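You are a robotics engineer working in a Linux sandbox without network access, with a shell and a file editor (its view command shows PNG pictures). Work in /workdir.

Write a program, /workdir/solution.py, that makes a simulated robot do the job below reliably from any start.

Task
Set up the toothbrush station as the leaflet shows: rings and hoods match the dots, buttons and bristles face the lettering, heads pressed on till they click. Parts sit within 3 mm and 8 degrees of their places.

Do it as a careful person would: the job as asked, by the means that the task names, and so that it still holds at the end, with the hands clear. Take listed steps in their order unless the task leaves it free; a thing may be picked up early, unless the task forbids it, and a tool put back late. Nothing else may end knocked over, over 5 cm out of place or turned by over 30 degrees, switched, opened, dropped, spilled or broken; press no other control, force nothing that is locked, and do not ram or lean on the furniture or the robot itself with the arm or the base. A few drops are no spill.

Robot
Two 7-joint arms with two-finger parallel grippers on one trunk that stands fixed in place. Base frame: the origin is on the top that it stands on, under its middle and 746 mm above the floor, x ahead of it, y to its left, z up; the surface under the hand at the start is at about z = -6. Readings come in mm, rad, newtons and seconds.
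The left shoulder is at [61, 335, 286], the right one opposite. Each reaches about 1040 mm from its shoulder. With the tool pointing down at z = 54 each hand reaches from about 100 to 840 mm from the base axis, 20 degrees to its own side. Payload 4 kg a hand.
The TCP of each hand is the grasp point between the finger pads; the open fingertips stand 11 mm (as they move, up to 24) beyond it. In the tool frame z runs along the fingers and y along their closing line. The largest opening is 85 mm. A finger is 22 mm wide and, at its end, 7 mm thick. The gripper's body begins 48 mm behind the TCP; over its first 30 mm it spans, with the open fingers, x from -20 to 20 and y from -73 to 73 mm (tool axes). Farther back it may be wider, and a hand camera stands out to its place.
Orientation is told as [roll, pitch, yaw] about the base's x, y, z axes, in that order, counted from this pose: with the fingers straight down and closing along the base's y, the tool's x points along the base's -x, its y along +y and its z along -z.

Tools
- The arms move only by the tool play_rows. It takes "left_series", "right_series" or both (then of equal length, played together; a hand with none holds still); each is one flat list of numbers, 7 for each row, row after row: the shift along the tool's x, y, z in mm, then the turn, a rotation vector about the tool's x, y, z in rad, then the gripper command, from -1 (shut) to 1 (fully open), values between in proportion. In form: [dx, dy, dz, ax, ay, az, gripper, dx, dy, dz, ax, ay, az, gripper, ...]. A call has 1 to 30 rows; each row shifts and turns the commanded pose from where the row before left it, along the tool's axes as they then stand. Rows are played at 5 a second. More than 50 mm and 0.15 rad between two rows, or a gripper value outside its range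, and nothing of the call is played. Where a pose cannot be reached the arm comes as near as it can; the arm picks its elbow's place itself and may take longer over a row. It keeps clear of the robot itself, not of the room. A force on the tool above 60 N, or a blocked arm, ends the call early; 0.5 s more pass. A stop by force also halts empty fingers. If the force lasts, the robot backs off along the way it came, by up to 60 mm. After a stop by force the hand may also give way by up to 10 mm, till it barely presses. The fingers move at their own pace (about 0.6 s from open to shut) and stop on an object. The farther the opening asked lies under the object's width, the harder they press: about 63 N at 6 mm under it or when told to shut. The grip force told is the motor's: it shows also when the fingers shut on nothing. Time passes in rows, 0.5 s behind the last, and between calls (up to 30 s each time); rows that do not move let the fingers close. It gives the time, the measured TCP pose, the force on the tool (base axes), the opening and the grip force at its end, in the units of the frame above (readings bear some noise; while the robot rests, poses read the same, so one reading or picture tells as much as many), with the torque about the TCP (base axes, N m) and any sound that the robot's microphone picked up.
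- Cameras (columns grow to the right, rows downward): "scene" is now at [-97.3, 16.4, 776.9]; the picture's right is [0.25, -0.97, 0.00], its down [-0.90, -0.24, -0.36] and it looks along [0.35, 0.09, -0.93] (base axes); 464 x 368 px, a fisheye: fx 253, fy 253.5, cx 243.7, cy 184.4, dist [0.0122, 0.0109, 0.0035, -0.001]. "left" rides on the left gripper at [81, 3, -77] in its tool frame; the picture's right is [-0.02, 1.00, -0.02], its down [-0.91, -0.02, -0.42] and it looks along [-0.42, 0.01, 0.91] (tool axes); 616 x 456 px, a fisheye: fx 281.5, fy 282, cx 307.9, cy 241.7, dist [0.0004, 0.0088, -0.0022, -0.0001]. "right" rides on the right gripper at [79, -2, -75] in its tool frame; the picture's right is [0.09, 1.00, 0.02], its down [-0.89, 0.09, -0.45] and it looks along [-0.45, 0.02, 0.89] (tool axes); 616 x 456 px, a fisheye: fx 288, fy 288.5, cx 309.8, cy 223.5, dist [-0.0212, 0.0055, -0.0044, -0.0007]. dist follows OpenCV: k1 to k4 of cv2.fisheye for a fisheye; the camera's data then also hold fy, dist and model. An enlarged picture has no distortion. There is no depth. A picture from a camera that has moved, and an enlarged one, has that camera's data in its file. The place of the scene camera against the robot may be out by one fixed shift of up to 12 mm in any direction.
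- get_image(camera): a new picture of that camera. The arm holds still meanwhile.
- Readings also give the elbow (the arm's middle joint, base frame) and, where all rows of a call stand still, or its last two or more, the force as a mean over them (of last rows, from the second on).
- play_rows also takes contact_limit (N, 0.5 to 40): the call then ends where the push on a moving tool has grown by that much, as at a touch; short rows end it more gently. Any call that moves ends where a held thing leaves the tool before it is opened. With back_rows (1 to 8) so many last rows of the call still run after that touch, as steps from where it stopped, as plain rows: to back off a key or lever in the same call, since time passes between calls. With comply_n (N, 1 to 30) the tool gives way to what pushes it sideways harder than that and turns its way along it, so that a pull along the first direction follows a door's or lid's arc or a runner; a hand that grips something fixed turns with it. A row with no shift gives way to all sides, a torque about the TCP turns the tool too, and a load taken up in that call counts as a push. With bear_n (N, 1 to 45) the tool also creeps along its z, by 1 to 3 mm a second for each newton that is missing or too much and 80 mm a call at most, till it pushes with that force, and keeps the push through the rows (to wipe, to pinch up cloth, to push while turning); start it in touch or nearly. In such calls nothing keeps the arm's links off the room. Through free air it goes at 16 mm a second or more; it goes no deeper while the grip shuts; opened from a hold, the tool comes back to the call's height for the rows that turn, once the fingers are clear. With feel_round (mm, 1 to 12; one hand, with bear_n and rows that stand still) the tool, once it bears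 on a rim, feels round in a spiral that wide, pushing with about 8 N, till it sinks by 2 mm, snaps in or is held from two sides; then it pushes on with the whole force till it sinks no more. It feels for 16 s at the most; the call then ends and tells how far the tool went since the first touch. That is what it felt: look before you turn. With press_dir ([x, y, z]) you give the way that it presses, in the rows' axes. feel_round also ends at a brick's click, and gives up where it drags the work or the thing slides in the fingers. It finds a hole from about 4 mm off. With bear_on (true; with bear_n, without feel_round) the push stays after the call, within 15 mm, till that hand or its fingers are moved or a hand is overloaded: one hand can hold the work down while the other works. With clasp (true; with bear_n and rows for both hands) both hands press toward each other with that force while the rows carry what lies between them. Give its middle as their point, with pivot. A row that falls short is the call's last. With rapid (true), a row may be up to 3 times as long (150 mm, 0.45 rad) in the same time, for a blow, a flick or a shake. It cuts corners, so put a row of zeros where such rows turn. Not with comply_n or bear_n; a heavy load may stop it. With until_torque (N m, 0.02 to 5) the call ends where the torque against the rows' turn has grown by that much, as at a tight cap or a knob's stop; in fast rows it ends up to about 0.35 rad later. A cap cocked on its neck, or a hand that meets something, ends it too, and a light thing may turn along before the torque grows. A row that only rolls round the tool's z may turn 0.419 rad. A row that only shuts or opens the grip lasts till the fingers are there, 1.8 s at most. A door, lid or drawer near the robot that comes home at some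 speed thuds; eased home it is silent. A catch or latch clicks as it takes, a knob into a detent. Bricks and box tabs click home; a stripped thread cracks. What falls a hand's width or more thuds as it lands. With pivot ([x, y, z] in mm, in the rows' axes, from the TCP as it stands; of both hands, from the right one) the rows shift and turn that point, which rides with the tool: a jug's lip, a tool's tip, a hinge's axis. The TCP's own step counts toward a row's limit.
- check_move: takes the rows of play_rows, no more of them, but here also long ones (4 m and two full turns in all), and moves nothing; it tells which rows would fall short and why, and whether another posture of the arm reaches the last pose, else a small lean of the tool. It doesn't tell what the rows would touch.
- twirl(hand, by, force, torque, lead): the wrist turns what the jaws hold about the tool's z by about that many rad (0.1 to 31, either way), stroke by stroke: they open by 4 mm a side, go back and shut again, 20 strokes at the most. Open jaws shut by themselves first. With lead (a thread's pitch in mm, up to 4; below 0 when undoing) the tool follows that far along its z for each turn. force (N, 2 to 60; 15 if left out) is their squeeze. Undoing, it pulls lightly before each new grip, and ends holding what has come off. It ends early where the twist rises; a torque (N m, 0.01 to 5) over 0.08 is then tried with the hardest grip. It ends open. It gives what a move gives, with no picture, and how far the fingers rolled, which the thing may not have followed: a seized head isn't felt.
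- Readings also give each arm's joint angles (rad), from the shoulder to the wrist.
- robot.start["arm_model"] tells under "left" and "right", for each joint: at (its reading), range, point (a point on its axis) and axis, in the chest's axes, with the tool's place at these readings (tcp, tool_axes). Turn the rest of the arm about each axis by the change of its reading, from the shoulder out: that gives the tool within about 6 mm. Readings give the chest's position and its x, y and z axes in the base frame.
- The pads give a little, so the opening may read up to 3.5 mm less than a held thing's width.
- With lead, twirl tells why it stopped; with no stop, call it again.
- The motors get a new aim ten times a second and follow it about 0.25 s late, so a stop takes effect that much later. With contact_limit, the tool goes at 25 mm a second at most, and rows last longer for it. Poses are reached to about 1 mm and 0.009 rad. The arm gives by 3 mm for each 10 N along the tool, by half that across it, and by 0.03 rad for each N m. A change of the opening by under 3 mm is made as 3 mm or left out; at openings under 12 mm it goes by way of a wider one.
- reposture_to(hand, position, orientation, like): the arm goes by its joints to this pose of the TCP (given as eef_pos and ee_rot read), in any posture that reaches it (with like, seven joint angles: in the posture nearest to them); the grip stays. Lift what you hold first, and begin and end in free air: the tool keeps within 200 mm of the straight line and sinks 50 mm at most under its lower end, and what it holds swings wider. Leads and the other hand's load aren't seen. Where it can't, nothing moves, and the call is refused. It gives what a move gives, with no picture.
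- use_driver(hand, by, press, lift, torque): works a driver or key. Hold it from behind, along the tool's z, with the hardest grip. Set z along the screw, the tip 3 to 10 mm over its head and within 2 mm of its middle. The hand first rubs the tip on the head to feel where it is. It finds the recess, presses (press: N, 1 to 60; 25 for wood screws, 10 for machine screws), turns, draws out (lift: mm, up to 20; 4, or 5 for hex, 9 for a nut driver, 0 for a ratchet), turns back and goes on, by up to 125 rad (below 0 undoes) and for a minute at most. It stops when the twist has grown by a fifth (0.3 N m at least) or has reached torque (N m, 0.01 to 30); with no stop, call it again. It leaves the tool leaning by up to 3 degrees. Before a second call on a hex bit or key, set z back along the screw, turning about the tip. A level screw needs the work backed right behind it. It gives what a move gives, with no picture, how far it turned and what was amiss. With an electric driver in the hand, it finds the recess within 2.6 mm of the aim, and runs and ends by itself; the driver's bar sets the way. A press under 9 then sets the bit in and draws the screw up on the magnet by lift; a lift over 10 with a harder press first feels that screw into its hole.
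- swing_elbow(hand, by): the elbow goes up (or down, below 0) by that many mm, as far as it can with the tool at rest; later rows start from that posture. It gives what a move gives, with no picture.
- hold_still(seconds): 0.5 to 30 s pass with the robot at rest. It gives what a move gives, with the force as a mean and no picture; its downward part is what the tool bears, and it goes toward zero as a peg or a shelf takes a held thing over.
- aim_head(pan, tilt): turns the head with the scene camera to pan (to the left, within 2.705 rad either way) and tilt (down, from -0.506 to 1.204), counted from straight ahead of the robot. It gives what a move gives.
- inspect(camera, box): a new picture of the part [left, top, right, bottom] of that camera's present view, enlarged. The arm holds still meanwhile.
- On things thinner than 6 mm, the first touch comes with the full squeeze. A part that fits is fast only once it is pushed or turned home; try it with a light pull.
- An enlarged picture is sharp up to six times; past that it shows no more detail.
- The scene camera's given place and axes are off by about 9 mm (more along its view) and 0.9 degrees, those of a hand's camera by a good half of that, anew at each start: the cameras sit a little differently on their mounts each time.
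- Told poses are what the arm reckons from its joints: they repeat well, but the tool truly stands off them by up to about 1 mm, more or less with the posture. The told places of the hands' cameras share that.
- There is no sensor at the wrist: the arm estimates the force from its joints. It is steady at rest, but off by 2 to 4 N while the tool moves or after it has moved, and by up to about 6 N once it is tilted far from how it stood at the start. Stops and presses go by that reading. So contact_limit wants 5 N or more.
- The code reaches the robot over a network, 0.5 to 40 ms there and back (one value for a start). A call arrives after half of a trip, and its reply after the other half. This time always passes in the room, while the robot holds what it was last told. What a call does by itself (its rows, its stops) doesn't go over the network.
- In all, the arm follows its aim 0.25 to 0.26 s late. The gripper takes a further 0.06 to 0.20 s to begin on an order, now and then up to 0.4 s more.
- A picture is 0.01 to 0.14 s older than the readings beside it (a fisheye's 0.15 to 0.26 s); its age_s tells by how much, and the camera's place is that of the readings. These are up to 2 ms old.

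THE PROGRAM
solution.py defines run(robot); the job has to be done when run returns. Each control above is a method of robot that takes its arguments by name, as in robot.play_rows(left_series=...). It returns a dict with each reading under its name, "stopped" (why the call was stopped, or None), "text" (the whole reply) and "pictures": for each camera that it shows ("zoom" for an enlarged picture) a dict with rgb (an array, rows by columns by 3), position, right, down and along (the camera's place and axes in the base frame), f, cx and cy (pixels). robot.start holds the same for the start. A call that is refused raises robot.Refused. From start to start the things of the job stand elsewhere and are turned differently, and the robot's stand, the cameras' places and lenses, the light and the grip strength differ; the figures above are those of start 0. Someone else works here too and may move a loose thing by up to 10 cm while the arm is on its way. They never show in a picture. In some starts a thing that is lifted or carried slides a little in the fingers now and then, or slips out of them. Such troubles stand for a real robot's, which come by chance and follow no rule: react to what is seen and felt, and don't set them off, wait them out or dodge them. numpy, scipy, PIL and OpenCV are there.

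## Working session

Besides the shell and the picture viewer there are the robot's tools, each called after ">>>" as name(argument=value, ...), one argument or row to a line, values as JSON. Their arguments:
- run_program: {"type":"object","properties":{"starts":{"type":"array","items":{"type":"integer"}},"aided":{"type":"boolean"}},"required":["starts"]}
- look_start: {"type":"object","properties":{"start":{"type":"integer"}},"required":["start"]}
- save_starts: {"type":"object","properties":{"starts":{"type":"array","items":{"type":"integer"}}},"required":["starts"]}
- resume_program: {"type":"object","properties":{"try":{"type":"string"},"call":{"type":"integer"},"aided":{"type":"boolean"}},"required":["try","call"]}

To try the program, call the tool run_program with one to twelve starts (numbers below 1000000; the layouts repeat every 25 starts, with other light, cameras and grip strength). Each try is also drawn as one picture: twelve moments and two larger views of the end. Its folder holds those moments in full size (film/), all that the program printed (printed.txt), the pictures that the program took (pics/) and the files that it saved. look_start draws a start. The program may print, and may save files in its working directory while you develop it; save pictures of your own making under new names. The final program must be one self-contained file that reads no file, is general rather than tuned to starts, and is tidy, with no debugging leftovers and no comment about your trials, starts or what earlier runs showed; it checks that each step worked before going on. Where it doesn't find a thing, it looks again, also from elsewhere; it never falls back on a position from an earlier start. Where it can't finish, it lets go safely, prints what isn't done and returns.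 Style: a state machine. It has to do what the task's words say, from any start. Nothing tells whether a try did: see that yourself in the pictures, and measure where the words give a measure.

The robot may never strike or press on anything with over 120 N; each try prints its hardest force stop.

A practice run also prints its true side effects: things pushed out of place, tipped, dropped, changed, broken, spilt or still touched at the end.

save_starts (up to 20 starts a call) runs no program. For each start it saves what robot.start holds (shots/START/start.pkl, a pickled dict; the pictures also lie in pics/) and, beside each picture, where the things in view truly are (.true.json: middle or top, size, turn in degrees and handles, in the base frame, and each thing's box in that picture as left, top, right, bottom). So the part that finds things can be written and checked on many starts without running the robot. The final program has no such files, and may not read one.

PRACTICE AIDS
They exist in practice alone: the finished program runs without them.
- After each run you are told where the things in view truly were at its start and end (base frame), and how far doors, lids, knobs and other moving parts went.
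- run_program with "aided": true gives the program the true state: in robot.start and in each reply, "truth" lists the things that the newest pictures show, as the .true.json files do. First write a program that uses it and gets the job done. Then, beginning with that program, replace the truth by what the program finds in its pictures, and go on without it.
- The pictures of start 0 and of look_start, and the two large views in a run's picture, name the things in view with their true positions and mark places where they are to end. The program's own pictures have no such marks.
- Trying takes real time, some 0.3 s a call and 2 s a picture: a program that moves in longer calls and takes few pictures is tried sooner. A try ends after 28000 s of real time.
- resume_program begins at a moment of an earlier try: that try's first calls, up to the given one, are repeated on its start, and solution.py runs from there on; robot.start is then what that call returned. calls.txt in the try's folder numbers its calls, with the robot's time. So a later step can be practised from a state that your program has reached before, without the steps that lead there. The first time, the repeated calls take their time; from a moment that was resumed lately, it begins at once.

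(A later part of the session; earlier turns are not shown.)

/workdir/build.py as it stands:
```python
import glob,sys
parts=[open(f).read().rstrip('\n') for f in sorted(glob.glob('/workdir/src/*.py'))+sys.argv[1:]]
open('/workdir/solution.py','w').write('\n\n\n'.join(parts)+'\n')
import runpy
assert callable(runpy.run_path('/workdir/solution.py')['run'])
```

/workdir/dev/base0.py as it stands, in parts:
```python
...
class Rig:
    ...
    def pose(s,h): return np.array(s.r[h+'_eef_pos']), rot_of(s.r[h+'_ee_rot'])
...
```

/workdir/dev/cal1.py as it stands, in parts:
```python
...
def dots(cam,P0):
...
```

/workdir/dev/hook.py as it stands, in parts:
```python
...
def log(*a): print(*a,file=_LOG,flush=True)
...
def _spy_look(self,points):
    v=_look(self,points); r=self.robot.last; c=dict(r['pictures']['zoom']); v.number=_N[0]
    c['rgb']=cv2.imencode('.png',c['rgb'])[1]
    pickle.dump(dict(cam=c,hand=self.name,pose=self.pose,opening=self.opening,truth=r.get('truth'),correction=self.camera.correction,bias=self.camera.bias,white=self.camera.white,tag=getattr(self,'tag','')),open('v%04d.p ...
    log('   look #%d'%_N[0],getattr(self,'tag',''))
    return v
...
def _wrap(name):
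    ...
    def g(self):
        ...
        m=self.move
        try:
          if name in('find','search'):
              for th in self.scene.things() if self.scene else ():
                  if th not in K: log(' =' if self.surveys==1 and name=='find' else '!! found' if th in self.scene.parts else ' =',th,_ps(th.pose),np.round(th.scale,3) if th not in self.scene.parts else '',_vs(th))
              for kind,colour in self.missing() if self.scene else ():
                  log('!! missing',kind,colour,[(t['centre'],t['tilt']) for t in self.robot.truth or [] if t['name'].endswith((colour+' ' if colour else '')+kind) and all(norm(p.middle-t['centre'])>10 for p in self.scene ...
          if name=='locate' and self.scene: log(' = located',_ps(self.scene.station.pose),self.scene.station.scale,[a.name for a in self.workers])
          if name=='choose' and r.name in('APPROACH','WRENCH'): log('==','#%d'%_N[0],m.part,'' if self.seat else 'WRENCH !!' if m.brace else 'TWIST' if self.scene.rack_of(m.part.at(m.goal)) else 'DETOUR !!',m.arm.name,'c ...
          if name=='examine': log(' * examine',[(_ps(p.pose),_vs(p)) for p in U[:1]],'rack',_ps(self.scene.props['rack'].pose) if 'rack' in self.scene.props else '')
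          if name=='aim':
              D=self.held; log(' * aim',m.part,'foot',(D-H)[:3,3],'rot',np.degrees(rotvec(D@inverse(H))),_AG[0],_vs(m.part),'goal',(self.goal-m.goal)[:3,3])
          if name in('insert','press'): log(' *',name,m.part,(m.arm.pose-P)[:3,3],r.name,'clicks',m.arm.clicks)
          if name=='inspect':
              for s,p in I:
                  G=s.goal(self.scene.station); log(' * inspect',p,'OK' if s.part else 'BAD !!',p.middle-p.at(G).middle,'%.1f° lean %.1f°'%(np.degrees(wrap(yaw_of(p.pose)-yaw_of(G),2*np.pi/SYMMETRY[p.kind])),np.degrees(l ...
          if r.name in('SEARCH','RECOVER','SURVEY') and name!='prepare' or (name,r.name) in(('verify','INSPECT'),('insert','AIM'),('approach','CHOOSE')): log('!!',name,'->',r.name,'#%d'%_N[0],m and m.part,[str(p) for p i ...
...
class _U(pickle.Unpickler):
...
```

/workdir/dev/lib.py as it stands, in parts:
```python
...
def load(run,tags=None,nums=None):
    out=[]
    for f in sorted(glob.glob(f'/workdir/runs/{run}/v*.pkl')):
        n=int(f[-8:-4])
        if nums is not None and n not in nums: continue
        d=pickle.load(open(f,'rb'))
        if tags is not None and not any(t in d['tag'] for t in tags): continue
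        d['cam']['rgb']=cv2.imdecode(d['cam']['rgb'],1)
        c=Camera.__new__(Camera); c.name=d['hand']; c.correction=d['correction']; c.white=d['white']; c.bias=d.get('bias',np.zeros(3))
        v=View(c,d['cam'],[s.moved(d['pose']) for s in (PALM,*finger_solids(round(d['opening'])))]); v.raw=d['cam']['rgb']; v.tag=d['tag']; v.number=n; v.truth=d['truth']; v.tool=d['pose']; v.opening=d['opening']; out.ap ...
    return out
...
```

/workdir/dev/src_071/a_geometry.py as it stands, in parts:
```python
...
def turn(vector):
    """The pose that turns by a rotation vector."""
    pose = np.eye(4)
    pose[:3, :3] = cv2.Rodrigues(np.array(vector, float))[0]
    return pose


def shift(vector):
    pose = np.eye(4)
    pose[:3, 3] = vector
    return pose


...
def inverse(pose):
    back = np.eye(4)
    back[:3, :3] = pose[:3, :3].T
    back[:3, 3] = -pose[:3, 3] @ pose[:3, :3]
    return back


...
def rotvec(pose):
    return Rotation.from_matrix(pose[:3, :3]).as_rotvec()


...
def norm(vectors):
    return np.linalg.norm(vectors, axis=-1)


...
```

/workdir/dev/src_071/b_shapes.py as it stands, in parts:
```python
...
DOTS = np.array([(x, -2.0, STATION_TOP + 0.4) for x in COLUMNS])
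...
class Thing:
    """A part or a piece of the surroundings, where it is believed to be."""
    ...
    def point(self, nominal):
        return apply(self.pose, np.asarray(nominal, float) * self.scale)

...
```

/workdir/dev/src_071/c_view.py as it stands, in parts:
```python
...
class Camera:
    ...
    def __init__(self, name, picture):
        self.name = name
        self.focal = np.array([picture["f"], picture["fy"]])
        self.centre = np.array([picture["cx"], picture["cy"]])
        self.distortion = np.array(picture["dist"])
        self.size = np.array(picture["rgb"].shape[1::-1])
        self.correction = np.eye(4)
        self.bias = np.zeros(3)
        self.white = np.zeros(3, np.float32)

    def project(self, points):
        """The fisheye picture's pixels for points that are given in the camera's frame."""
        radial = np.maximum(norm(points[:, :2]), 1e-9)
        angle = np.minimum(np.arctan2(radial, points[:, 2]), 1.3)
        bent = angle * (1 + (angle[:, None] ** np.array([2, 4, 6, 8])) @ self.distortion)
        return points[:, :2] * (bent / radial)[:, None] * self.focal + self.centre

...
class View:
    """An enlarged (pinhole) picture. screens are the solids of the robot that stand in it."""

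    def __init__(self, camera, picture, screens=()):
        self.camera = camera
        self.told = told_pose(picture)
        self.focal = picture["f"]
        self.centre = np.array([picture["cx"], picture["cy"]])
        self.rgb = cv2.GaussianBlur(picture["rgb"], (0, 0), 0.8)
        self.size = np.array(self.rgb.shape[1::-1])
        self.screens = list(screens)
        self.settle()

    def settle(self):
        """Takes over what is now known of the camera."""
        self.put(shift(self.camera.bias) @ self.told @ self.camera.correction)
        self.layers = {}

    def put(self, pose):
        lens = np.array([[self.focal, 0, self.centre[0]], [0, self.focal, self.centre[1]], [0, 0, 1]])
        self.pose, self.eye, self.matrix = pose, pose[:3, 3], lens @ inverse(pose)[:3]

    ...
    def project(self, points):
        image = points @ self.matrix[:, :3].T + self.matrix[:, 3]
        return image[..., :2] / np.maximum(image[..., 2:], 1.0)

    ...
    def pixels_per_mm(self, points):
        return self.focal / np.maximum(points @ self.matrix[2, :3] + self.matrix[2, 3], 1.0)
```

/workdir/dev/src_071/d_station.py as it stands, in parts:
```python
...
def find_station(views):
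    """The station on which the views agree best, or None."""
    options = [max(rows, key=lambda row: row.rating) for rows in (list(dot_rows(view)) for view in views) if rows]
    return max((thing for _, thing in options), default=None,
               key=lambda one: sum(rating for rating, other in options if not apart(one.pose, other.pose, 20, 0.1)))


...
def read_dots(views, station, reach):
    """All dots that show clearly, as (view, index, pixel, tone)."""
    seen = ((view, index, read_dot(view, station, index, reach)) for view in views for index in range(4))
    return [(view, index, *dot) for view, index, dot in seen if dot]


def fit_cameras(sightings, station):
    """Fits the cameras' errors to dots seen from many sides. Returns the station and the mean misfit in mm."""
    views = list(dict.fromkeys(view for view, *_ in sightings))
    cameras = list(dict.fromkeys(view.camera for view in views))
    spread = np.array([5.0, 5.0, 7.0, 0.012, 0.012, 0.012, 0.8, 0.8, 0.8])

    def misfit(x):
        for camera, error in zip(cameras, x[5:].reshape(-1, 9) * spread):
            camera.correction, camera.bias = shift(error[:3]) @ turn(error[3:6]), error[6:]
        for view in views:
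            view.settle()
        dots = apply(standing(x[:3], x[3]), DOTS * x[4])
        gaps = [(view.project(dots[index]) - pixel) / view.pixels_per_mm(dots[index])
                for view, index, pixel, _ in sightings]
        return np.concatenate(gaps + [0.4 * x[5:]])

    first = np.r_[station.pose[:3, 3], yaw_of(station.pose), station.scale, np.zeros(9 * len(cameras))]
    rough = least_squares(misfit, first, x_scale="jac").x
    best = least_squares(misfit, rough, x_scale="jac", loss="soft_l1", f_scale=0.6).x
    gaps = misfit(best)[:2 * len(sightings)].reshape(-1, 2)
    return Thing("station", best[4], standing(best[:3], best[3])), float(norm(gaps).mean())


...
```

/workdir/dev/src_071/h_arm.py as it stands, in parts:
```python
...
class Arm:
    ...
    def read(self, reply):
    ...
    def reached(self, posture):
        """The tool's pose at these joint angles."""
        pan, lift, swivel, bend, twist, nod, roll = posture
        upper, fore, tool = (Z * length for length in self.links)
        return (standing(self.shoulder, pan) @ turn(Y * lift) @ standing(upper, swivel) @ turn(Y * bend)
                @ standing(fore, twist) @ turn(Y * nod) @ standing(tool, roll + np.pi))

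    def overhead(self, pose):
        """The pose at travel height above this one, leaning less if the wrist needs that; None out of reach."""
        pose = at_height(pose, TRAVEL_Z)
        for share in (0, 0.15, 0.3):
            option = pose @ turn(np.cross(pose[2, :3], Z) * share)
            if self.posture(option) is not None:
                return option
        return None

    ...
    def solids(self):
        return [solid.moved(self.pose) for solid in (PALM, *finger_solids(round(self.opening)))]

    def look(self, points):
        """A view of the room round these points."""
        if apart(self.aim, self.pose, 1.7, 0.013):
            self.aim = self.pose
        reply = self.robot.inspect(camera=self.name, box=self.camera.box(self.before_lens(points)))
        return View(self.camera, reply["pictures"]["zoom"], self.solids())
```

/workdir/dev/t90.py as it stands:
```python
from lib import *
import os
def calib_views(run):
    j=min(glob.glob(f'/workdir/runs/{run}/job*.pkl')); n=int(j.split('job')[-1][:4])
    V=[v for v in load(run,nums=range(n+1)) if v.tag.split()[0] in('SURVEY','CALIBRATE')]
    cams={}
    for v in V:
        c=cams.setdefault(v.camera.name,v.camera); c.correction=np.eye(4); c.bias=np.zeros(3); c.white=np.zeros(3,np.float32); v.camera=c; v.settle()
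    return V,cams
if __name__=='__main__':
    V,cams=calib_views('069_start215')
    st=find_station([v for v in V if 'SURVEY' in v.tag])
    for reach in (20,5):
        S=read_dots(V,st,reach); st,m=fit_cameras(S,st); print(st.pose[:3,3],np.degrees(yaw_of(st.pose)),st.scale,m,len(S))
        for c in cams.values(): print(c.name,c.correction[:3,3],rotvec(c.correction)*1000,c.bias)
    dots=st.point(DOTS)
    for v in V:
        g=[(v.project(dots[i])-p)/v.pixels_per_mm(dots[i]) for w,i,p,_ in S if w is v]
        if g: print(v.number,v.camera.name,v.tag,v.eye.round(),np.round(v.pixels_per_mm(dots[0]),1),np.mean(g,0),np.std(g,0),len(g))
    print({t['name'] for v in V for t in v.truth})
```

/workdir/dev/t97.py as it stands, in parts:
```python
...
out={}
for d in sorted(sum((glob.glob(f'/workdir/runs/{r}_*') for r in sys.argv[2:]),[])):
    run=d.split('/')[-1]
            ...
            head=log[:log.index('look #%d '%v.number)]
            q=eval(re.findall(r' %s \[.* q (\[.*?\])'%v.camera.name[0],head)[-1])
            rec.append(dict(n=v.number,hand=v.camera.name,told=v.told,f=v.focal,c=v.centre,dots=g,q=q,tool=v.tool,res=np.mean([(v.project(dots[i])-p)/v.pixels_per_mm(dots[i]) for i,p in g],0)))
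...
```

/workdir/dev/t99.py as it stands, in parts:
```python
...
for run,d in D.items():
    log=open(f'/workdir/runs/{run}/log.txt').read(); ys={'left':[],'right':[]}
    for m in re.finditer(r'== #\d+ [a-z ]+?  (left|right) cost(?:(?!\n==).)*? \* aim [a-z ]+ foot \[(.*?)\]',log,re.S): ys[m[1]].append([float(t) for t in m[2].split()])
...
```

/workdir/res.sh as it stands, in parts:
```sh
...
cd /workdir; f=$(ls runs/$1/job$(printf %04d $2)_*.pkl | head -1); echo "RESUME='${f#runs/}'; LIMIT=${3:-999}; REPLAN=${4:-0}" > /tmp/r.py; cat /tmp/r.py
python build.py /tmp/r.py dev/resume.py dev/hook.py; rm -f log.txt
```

```bash
cd /workdir; python - <<'E'
def edit(p,*pairs):
    s=open(p).read()
    for old,new in pairs:
        assert s.count(old)==1,old
        s=s.replace(old,new)
    open(p,'w').write(s)
edit('src/c_view.py',
('''        self.bias = np.zeros(3)
''','''        self.bias = np.zeros(3)
        self.joint_errors = np.zeros(7)
'''),
('''    """An enlarged (pinhole) picture. screens are the solids of the robot that stand in it."""

    def __init__(self, camera, picture, screens=()):
        self.camera = camera
''','''    """An enlarged (pinhole) picture. screens are the solids of the robot that stand in it.

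    For a hand's camera, tcp is the tool's place and twists tell how each joint shifts and turns it there."""

    def __init__(self, camera, picture, screens=(), tcp=np.zeros(3), twists=np.zeros((7, 6))):
        self.camera = camera
        self.tcp = tcp
        self.twists = twists
'''),
('''        """Takes over what is now known of the camera."""
        self.put(shift(self.camera.bias) @ self.told @ self.camera.correction)
''','''        """Takes over what is now known of the camera and its arm."""
        self.tool_error = self.camera.joint_errors @ self.twists
        righting = shift(self.tcp + self.camera.bias) @ turn(self.tool_error[3:]) @ shift(-self.tcp)
        self.put(righting @ self.told @ self.camera.correction)
'''))
edit('src/d_station.py',
('''    """Fits the cameras' errors to dots seen from many sides. Returns the station and the mean misfit in mm."""
''','''    """Fits the errors of the cameras and of their arms' joints to dots seen from many sides.

    The mean shift of each tool goes into its bias. Returns the station and the mean misfit in mm."""
'''),
('''np.array([5.0, 5.0, 7.0, 0.012, 0.012, 0.012, 0.8, 0.8, 0.8])''','''np.repeat([5.0, 7.0, 0.012, 0.3, 0.0012], [2, 1, 3, 3, 7])'''),
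('''x[5:].reshape(-1, 9) * spread):
            camera.correction, camera.bias = shift(error[:3]) @ turn(error[3:6]), error[6:]
''','''x[5:].reshape(-1, len(spread)) * spread):
            camera.correction, camera.bias, camera.joint_errors = shift(error[:3]) @ turn(error[3:6]), error[6:9], error[9:]
'''),
('''(view.project(dots[index]) - pixel)''','''(view.project(dots[index] - view.tool_error[:3]) - pixel)'''),
('''np.zeros(9 * len(cameras))''','''np.zeros(len(spread) * len(cameras))'''),
('''    return Thing("station", best[4]''','''    for camera in cameras:
        camera.bias += np.mean([view.tool_error[:3] for view, *_ in sightings if view.camera is camera], 0)
    return Thing("station", best[4]'''))
edit('src/h_arm.py',
('''    def overhead(self, pose):
''','''    def twists(self):
        """How the tool, as it stands, shifts and turns for each rad of each joint."""
        here, step = self.reached(self.joints), 1e-4
        nudged = [self.reached(self.joints + nudge) for nudge in step * np.eye(7)]
        return np.array([(*(pose - here)[:3, 3], *rotvec(pose @ inverse(here))) for pose in nudged]) / step

    def overhead(self, pose):
'''),
('''reply["pictures"]["zoom"], self.solids())''','''reply["pictures"]["zoom"], self.solids(), self.pose[:3, 3], self.twists())'''))
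edit('dev/hook.py',("bias=self.camera.bias,","bias=self.camera.bias,je=self.camera.joint_errors,twists=v.twists,"))
edit('dev/lib.py',("c.bias=d.get('bias',np.zeros(3))","c.bias=d.get('bias',np.zeros(3)); c.joint_errors=d.get('je',np.zeros(7))"),
 ("round(d['opening'])))]); v.raw","round(d['opening'])))],d['pose'][:3,3],d.get('twists',np.zeros((7,6)))); v.raw"))
E
sed -n '/def moved/,/def layer/p' src/c_view.py
cd dev; cat > t100.py <<'E'
from t90 import *
import lib,re
tot=[]
for d in sorted(sum((glob.glob(f'/workdir/runs/{r}_*') for r in sys.argv[1:]),[])):
    run=d.split('/')[-1]; log=open(d+'/log.txt').read()
    j=lib._U(open(min(glob.glob(d+'/job*.pkl')),'rb')).load(); old=j.scene.station; A={a.name:a for a in j.arms}
    def tw(v):
        a=A[v.camera.name]; k=log.index('look #%d '%v.number)
        a.joints=np.array(eval(re.findall(r' %s \[.* q (\[.*?\])'%a.name[0],log[max(0,k-200000):k])[-1]))*a.senses; v.twists=a.twists()
    V,cams=calib_views(run)
    for v in V: tw(v)
    st=find_station([v for v in V if 'SURVEY' in v.tag]); t=time.process_time()
    for reach in(20,5): st,m=fit_cameras(read_dots(V,st,reach),st)
    t=time.process_time()-t
    W=load(run,tags=['INSPECT','AIM','VERIFY','APPROACH','SEARCH','EXAMINE']); S=read_dots(W,old,5)
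    e0=np.array([norm(v.project(old.point(DOTS[i]))-p)/v.pixels_per_mm(old.point(DOTS[i])) for v,i,p,_ in S])
    for v in {v for v,*_ in S}: tw(v); v.camera=cams[v.camera.name]; v.settle()
    e1=np.array([norm(v.project(st.point(DOTS[i]))-p)/v.pixels_per_mm(st.point(DOTS[i])) for v,i,p,_ in S])
    print(run,len(S),'old',np.percentile(e0,[50,95]),'new',np.percentile(e1,[50,95]),'dS',(st.pose-old.pose)[:3,3],'%.4f'%(st.scale-old.scale),'cpu %.0f'%t,flush=True)
    tot.append([*np.percentile(e0,[50,95]),*np.percentile(e1,[50,95])])
print(np.mean(tot,0))
E
(OMP_NUM_THREADS=1 python t100.py 066 067 > /tmp/o1 2>&1 & OMP_NUM_THREADS=1 python t100.py 070 071 > /tmp/o2 2>&1; wait); cat /tmp/o1 /tmp/o2
```

```text
    def moved(self, change):
        twin = copy.copy(self)
        twin.put(change @ self.pose)
        twin.screens = [solid.moved(change) for solid in self.screens]
        return twin

    def layer(self, paint):
066_start115 96 old [0.47 0.78] new [0.41 0.96] dS [-0.06  0.19 -0.01] -0.0006 cpu 1
066_start116 145 old [0.4  0.91] new [0.31 0.67] dS [-0.42 -0.33  0.86] -0.0011 cpu 1
066_start117 90 old [0.31 0.87] new [0.44 1.01] dS [ 0.11  0.16 -0.07] 0.0007 cpu 1
066_start118 116 old [0.37 1.25] new [0.35 0.87] dS [ 0.07 -0.09  0.11] -0.0004 cpu 1
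066_start119 105 old [0.3  0.99] new [0.28 0.85] dS [ 0.13  0.13 -0.  ] 0.0003 cpu 1
066_start122 141 old [0.4  1.52] new [0.44 1.66] dS [ 0.28  0.01 -0.58] 0.0006 cpu 1
067_start111 127 old [0.53 3.46] new [0.68 2.48] dS [-0.06  0.37 -0.24] -0.0000 cpu 1
067_start120 108 old [0.44 1.91] new [0.44 2.45] dS [-0.08 -0.24 -0.08] 0.0001 cpu 1
067_start121 88 old [0.39 1.1 ] new [0.4  0.96] dS [ 0.23 -0.1   0.09] -0.0001 cpu 1
067_start124 76 old [0.43 0.84] new [0.5  1.05] dS [ 0.18 -0.   -0.15] 0.0001 cpu 1
067_start143 108 old [0.98 1.42] new [0.99 1.43] dS [ 0.34 -0.32 -0.08] 0.0012 cpu 1
067_start144 108 old [0.51 2.79] new [0.46 1.53] dS [-0.17 -0.15  0.01] -0.0009 cpu 1
[0.46 1.49 0.48 1.33]
070_start201 111 old [0.63 2.96] new [0.67 1.39] dS [-0.49 -0.21  0.5 ] -0.0015 cpu 1
070_start204 101 old [0.4  1.57] new [0.38 0.96] dS [ 0.23  0.23 -0.35] 0.0003 cpu 1
070_start207 99 old [0.47 1.51] new [0.4  1.36] dS [ 0.25 -0.16 -0.18] 0.0010 cpu 1
070_start210 90 old [0.51 1.19] new [0.43 1.2 ] dS [-0.06 -0.37 -0.29] -0.0000 cpu 1
070_start213 105 old [0.3  0.79] new [0.31 0.68] dS [-0.08 -0.01  0.04] 0.0002 cpu 1
070_start215 118 old [0.71 4.72] new [0.57 2.26] dS [-0.71  0.49  1.91] -0.0016 cpu 1
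071_start202 92 old [0.24 1.1 ] new [0.26 0.96] dS [-0.17  0.22 -0.13] -0.0001 cpu 1
071_start205 128 old [0.44 1.16] new [0.49 1.3 ] dS [-0.03 -0.2  -0.05] 0.0001 cpu 1
071_start208 102 old [0.57 2.97] new [0.54 1.37] dS [-0.01 -0.06  0.02] 0.0012 cpu 1
071_start211 111 old [0.34 1.37] new [0.34 1.24] dS [ 0.35  0.08 -0.32] 0.0011 cpu 1
071_start214 112 old [0.46 1.93] new [0.35 0.86] dS [ 0.05 -0.38 -0.07] -0.0007 cpu 1
071_start215 140 old [0.98 5.01] new [0.56 2.08] dS [-0.85  0.57  1.93] -0.0016 cpu 1
[0.5  2.19 0.44 1.3 ]
```

```bash
cd /workdir; python build.py dev/hook.py; rm -f log.txt
```

```text
(no output)
```

>>> run_program(
  starts=[215,216,217,218,219,220],
  aided=false,
)

```text
start 215: the program ran to its end; ended at 1150 s after 787 calls; force stops 0; side effects: none; picture: runs/072_start215/film.png
truly, at the start (base frame, mm): toothbrush handle middle [178.0, 348.0, 81.0], turned 81.0 degrees; red ring middle [468.0, -133.0, -3.0], turned -47.0 degrees; red hood middle [602.0, -413.0, 8.0], turned 123.0 degrees; toothbrush handle middle [194.0, 294.0, 82.0], turned -176.0 degrees; yellow ring middle [531.0, -247.0, -3.0], turned -107.0 degrees; yellow hood middle [274.0, -395.0, 8.0], turned -91.0 degrees; toothbrush handle middle [210.0, 239.0, 82.0], turned -42.0 degrees; green ring middle [293.0, -547.0, -3.0], turned 152.0 degrees; green hood middle [214.0, -25.0, 8.0], turned -106.0 degrees; toothbrush handle middle [226.0, 185.0, 81.0], turned 15.0 degrees; blue ring middle [511.0, -203.0, -3.0], turned -132.0 degrees; blue hood middle [234.0, -261.0, 8.0], turned -122.0 degrees; rinsing beaker middle [445.0, 362.0, 33.0], turned -139.0 degrees; rinsing beaker middle [360.0, 334.0, 33.0], turned -156.0 degrees;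 floss tray middle [544.0, -403.0, 10.0], turned 110.0 degrees; sand timer middle [323.0, 272.0, 29.0], turned -128.0 degrees
truly, at the end (base frame, mm): toothbrush handle middle [355.0, -3.0, 87.0], turned -79.0 degrees; red ring middle [355.0, -3.0, 140.0], turned 43.0 degrees; red hood middle [351.0, -3.0, 212.0], turned -79.0 degrees; toothbrush handle middle [366.0, -54.0, 87.0], turned -79.0 degrees; yellow ring middle [366.0, -54.0, 140.0], turned -65.0 degrees; yellow hood middle [361.0, -54.0, 212.0], turned -78.0 degrees; toothbrush handle middle [377.0, -103.0, 87.0], turned -80.0 degrees; green ring middle [376.0, -103.0, 140.0], turned -93.0 degrees; green hood middle [372.0, -103.0, 212.0], turned -78.0 degrees; toothbrush handle middle [388.0, -152.0, 87.0], turned -78.0 degrees; blue ring middle [388.0, -152.0, 140.0], turned -167.0 degrees; blue hood middle [383.0, -153.0, 212.0], turned -78.0 degrees; rinsing beaker middle [315.0, 51.0, 45.0], turned 172.0 degrees; rinsing beaker middle [372.0, -218.0, 45.0], turned 141.0 degrees; floss tray middle [301.0, -61.0, 22.0], turned -78.0 degrees; sand timer middle [322.0, -162.0, 42.0], turned 169.0 degrees
The toothbrush station is set up.

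start 216: the program ran to its end; ended at 1438 s after 934 calls; force stops 0; side effects: none; picture: runs/072_start216/film.png
truly, at the start (base frame, mm): toothbrush handle middle [311.0, 570.0, 81.0], turned 20.0 degrees; red ring middle [260.0, -106.0, 14.0], turned 87.0 degrees; red hood middle [491.0, -217.0, 13.0], turned -15.0 degrees; toothbrush handle middle [302.0, 517.0, 81.0], turned -1.0 degrees; yellow ring middle [182.0, -156.0, 14.0], turned -164.0 degrees; yellow hood middle [192.0, -329.0, 13.0], turned -129.0 degrees; toothbrush handle middle [294.0, 465.0, 81.0], turned -131.0 degrees; green ring middle [157.0, -51.0, 4.0], turned -83.0 degrees; green hood middle [242.0, 173.0, 13.0], turned 145.0 degrees; toothbrush handle middle [286.0, 413.0, 81.0], turned -127.0 degrees; blue ring middle [343.0, -323.0, 4.0], turned 93.0 degrees; blue hood middle [384.0, -67.0, 13.0], turned 133.0 degrees; rinsing beaker middle [664.0, 349.0, 36.0], turned 23.0 degrees; rinsing beaker middle [530.0, 635.0, 36.0], turned 95.0 degrees; floss tray middle [362.0, -222.0, 16.0], turned -119.0 degrees; sand timer middle [482.0, 375.0, 34.0], turned -18.0 degrees
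truly, at the end (base frame, mm): toothbrush handle middle [366.0, 74.0, 87.0], turned -96.0 degrees; red ring middle [381.0, 216.0, 136.0], turned -144.0 degrees; red hood middle [377.0, 217.0, 204.0], turned 84.0 degrees; toothbrush handle middle [382.0, 216.0, 87.0], turned -96.0 degrees; yellow ring middle [376.0, 167.0, 136.0], turned 85.0 degrees; yellow hood middle [372.0, 168.0, 204.0], turned 84.0 degrees; toothbrush handle middle [371.0, 120.0, 87.0], turned -96.0 degrees; green ring middle [371.0, 120.0, 136.0], turned -149.0 degrees; green hood middle [367.0, 121.0, 204.0], turned 84.0 degrees; toothbrush handle middle [376.0, 167.0, 87.0], turned -96.0 degrees; blue ring middle [366.0, 74.0, 136.0], turned 145.0 degrees; blue hood middle [362.0, 73.0, 204.0], turned 84.0 degrees; rinsing beaker middle [363.0, 274.0, 48.0], turned -27.0 degrees; rinsing beaker middle [334.0, 21.0, 48.0], turned 14.0 degrees; floss tray middle [316.0, 180.0, 27.0], turned -96.0 degrees; sand timer middle [306.0, 83.0, 45.0], turned -69.0 degrees
The toothbrush station is set up.

start 217: the program ran to its end; ended at 1604 s after 940 calls; force stops 0; side effects: none; picture: runs/072_start217/film.png
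truly, at the start (base frame, mm): toothbrush handle middle [261.0, 379.0, 79.0], turned -75.0 degrees; red ring middle [135.0, -391.0, -1.0], turned -36.0 degrees; red hood middle [154.0, -264.0, 9.0], turned 48.0 degrees; toothbrush handle middle [248.0, 327.0, 79.0], turned 174.0 degrees; yellow ring middle [406.0, -191.0, -1.0], turned -137.0 degrees; yellow hood middle [199.0, -101.0, 9.0], turned 90.0 degrees; toothbrush handle middle [235.0, 274.0, 79.0], turned 154.0 degrees; green ring middle [364.0, -239.0, 9.0], turned 140.0 degrees; green hood middle [225.0, -29.0, 9.0], turned -76.0 degrees; toothbrush handle middle [222.0, 222.0, 80.0], turned -136.0 degrees; blue ring middle [58.0, -188.0, -1.0], turned -133.0 degrees; blue hood middle [407.0, -379.0, 9.0], turned -68.0 degrees; rinsing beaker middle [448.0, 448.0, 33.0], turned 85.0 degrees; rinsing beaker middle [565.0, 320.0, 33.0], turned -128.0 degrees; floss tray middle [511.0, -358.0, 12.0], turned 35.0 degrees; sand timer middle [406.0, 365.0, 30.0], turned 96.0 degrees
truly, at the end (base frame, mm): toothbrush handle middle [371.0, -60.0, 85.0], turned -99.0 degrees; red ring middle [394.0, 84.0, 135.0], turned 153.0 degrees; red hood middle [154.0, -264.0, 9.0], turned 48.0 degrees; toothbrush handle middle [394.0, 83.0, 85.0], turned -99.0 degrees; yellow ring middle [385.0, 36.0, 135.0], turned -146.0 degrees; yellow hood middle [380.0, 35.0, 204.0], turned 81.0 degrees; toothbrush handle middle [385.0, 35.0, 85.0], turned -99.0 degrees; green ring middle [377.0, -13.0, 135.0], turned 146.0 degrees; green hood middle [373.0, -12.0, 204.0], turned -99.0 degrees; toothbrush handle middle [377.0, -13.0, 85.0], turned -99.0 degrees; blue ring middle [371.0, -60.0, 135.0], turned 66.0 degrees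; blue hood middle [367.0, -59.0, 204.0], turned 81.0 degrees; rinsing beaker middle [377.0, 144.0, 45.0], turned 46.0 degrees; rinsing beaker middle [334.0, -114.0, 45.0], turned 178.0 degrees; floss tray middle [325.0, 50.0, 23.0], turned -99.0 degrees; sand timer middle [308.0, -47.0, 42.0], turned 41.0 degrees
Not in place: head, red hood

start 218: the program ran to its end; ended at 1294 s after 855 calls; force stops 0; side effects: none; picture: runs/072_start218/film.png
truly, at the start (base frame, mm): toothbrush handle middle [103.0, 214.0, 76.0], turned -92.0 degrees; red ring middle [385.0, -83.0, -1.0], turned 9.0 degrees; red hood middle [423.0, -530.0, 5.0], turned -82.0 degrees; toothbrush handle middle [104.0, 161.0, 76.0], turned 105.0 degrees; yellow ring middle [273.0, -393.0, 8.0], turned -174.0 degrees; yellow hood middle [482.0, -461.0, 8.0], turned -17.0 degrees; toothbrush handle middle [105.0, 108.0, 78.0], turned 168.0 degrees; green ring middle [217.0, -594.0, -1.0], turned 129.0 degrees; green hood middle [169.0, -215.0, 8.0], turned -178.0 degrees; toothbrush handle middle [106.0, 55.0, 76.0], turned -120.0 degrees; blue ring middle [298.0, -561.0, -1.0], turned 98.0 degrees; blue hood middle [166.0, -386.0, 8.0], turned 48.0 degrees; rinsing beaker middle [330.0, 134.0, 31.0], turned -158.0 degrees; rinsing beaker middle [166.0, -103.0, 31.0], turned -9.0 degrees; floss tray middle [496.0, -377.0, 10.0], turned 20.0 degrees; sand timer middle [159.0, 294.0, 28.0], turned -151.0 degrees
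truly, at the end (base frame, mm): toothbrush handle middle [306.0, -89.0, 82.0], turned -85.0 degrees; red ring middle [302.0, -42.0, 131.0], turned 44.0 degrees; red hood middle [299.0, -43.0, 199.0], turned 95.0 degrees; toothbrush handle middle [302.0, -42.0, 82.0], turned -85.0 degrees; yellow ring middle [306.0, -88.0, 131.0], turned 51.0 degrees; yellow hood middle [302.0, -89.0, 198.0], turned 95.0 degrees; toothbrush handle middle [311.0, -135.0, 82.0], turned -85.0 degrees; green ring middle [311.0, -135.0, 131.0], turned -103.0 degrees; green hood middle [307.0, -136.0, 198.0], turned 95.0 degrees; toothbrush handle middle [315.0, -182.0, 82.0], turned -83.0 degrees; blue ring middle [315.0, -182.0, 131.0], turned -137.0 degrees; blue hood middle [312.0, -183.0, 198.0], turned 95.0 degrees; rinsing beaker middle [271.0, 13.0, 43.0], turned 178.0 degrees; rinsing beaker middle [295.0, -242.0, 43.0], turned -4.0 degrees; floss tray middle [245.0, -90.0, 22.0], turned 95.0 degrees; sand timer middle [254.0, -186.0, 40.0], turned -85.0 degrees
The toothbrush station is set up.

start 219: the program ran to its end; ended at 1475 s after 935 calls; force stops 0; side effects: none; picture: runs/072_start219/film.png
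truly, at the start (base frame, mm): toothbrush handle middle [221.0, 339.0, 84.0], turned 31.0 degrees; red ring middle [404.0, -151.0, 2.0], turned 127.0 degrees; red hood middle [509.0, -447.0, 12.0], turned 39.0 degrees; toothbrush handle middle [237.0, 288.0, 80.0], turned -129.0 degrees; yellow ring middle [83.0, -241.0, 2.0], turned -173.0 degrees; yellow hood middle [504.0, -393.0, 12.0], turned -67.0 degrees; toothbrush handle middle [254.0, 238.0, 80.0], turned -69.0 degrees; green ring middle [90.0, -431.0, 2.0], turned 85.0 degrees; green hood middle [196.0, -137.0, 12.0], turned 5.0 degrees; toothbrush handle middle [270.0, 187.0, 80.0], turned 137.0 degrees; blue ring middle [263.0, -397.0, 12.0], turned -56.0 degrees; blue hood middle [146.0, -390.0, 12.0], turned -162.0 degrees; rinsing beaker middle [376.0, 260.0, 35.0], turned 93.0 degrees; rinsing beaker middle [66.0, 185.0, 35.0], turned 100.0 degrees; floss tray middle [443.0, -357.0, 14.0], turned 109.0 degrees; sand timer middle [152.0, 158.0, 32.0], turned 145.0 degrees
truly, at the end (base frame, mm): toothbrush handle middle [323.0, -49.0, 86.0], turned -84.0 degrees; red ring middle [323.0, -50.0, 135.0], turned 177.0 degrees; red hood middle [319.0, -49.0, 202.0], turned 97.0 degrees; toothbrush handle middle [327.0, -96.0, 86.0], turned -84.0 degrees; yellow ring middle [327.0, -96.0, 135.0], turned 44.0 degrees; yellow hood middle [323.0, -96.0, 203.0], turned 97.0 degrees; toothbrush handle middle [334.0, -143.0, 86.0], turned -84.0 degrees; green ring middle [334.0, -143.0, 135.0], turned 92.0 degrees; green hood middle [330.0, -144.0, 202.0], turned -84.0 degrees; toothbrush handle middle [338.0, -190.0, 86.0], turned -84.0 degrees; blue ring middle [338.0, -190.0, 135.0], turned 23.0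 degrees; blue hood middle [334.0, -191.0, 202.0], turned -84.0 degrees; rinsing beaker middle [319.0, -250.0, 46.0], turned -35.0 degrees; rinsing beaker middle [288.0, 4.0, 46.0], turned 61.0 degrees; floss tray middle [266.0, -98.0, 25.0], turned -83.0 degrees; sand timer middle [277.0, -195.0, 43.0], turned -119.0 degrees
The toothbrush station is set up.

start 220: the program ran to its end; ended at 1398 s after 905 calls; force stops 0; side effects: none; picture: runs/072_start220/film.png
truly, at the start (base frame, mm): toothbrush handle middle [248.0, 380.0, 82.0], turned -52.0 degrees; red ring middle [484.0, -243.0, 0.0], turned 60.0 degrees; red hood middle [335.0, -391.0, 20.0], turned 135.0 degrees; toothbrush handle middle [254.0, 325.0, 82.0], turned -66.0 degrees; yellow ring middle [356.0, -343.0, 10.0], turned 179.0 degrees; yellow hood middle [401.0, -283.0, 20.0], turned -79.0 degrees; toothbrush handle middle [261.0, 269.0, 82.0], turned -175.0 degrees; green ring middle [399.0, -359.0, 10.0], turned -169.0 degrees; green hood middle [267.0, -454.0, 10.0], turned 98.0 degrees; toothbrush handle middle [268.0, 214.0, 82.0], turned 20.0 degrees; blue ring middle [433.0, -149.0, 0.0], turned -124.0 degrees; blue hood middle [205.0, -406.0, 10.0], turned 59.0 degrees; rinsing beaker middle [366.0, 359.0, 35.0], turned -24.0 degrees; rinsing beaker middle [181.0, 223.0, 35.0], turned -158.0 degrees; floss tray middle [552.0, -356.0, 13.0], turned 16.0 degrees; sand timer middle [86.0, 22.0, 32.0], turned 137.0 degrees
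truly, at the end (base frame, mm): toothbrush handle middle [325.0, 27.0, 88.0], turned -85.0 degrees; red ring middle [320.0, 77.0, 140.0], turned -160.0 degrees; red hood middle [317.0, 77.0, 211.0], turned -85.0 degrees; toothbrush handle middle [321.0, 77.0, 88.0], turned -84.0 degrees; yellow ring middle [325.0, 27.0, 140.0], turned -161.0 degrees; yellow hood middle [320.0, 27.0, 211.0], turned -86.0 degrees; toothbrush handle middle [330.0, -23.0, 88.0], turned -87.0 degrees; green ring middle [330.0, -23.0, 140.0], turned 0.0 degrees; green hood middle [326.0, -23.0, 211.0], turned -85.0 degrees; toothbrush handle middle [333.0, -72.0, 88.0], turned -86.0 degrees; blue ring middle [333.0, -72.0, 140.0], turned 150.0 degrees; blue hood middle [328.0, -72.0, 211.0], turned -86.0 degrees; rinsing beaker middle [310.0, -134.0, 47.0], turned -79.0 degrees; rinsing beaker middle [290.0, 134.0, 47.0], turned 160.0 degrees; floss tray middle [260.0, 27.0, 25.0], turned 94.0 degrees; sand timer middle [268.0, -75.0, 44.0], turned -173.0 degrees
The toothbrush station is set up.
```

```bash
cd /workdir; cp -r src dev/src_072; python rep.py 072 900
```

```text
## 072_start215
insert>AIM#470x5; wall 1162 cpu 128
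## 072_start216
DET#783 head r17; wall 1367 cpu 143
## 072_start217
SLIP carry#682; found head (442 -28 0 | -87/46); choose>SEARCH#765; found head (442 -28 1 | -76/46); choose>SEARCH#779; found head (334 -248 7 | 171/0); approach>SEARCH#796; found head (483 -215 3 | -34/92); choose>SEARCH#826; found head (445 -29 2 | -99/86); choose>SEARCH#857; found head (442 -28 0 | -88/46); wall 1559 cpu 318
## 072_start218
approach>SEARCH#540; found yellow ring (327 -365 4 | 0/0); DET#801 red hood r23; approach>CHOOSE#807; DET#807 red hood r24; wall 1259 cpu 150
## 072_start219
DET#127 red ring r8; approach>SEARCH#221; found beaker (-11 208 -2 | 0/0)
SLIP carry#650; found head (411 -180 2 | -81/45); DET#666 head r28; DET#755 head r19; wall 1385 cpu 165
## 072_start220
grasp>SEARCH#770; found yellow hood (399 -283 5 | 101/0); grasp>SEARCH#795; found yellow hood (400 -283 5 | 102/0)
SLIP carry#839; found red hood (451 -158 4 | -103/89); DET#856 red hood r31; wall 1344 cpu 156
```

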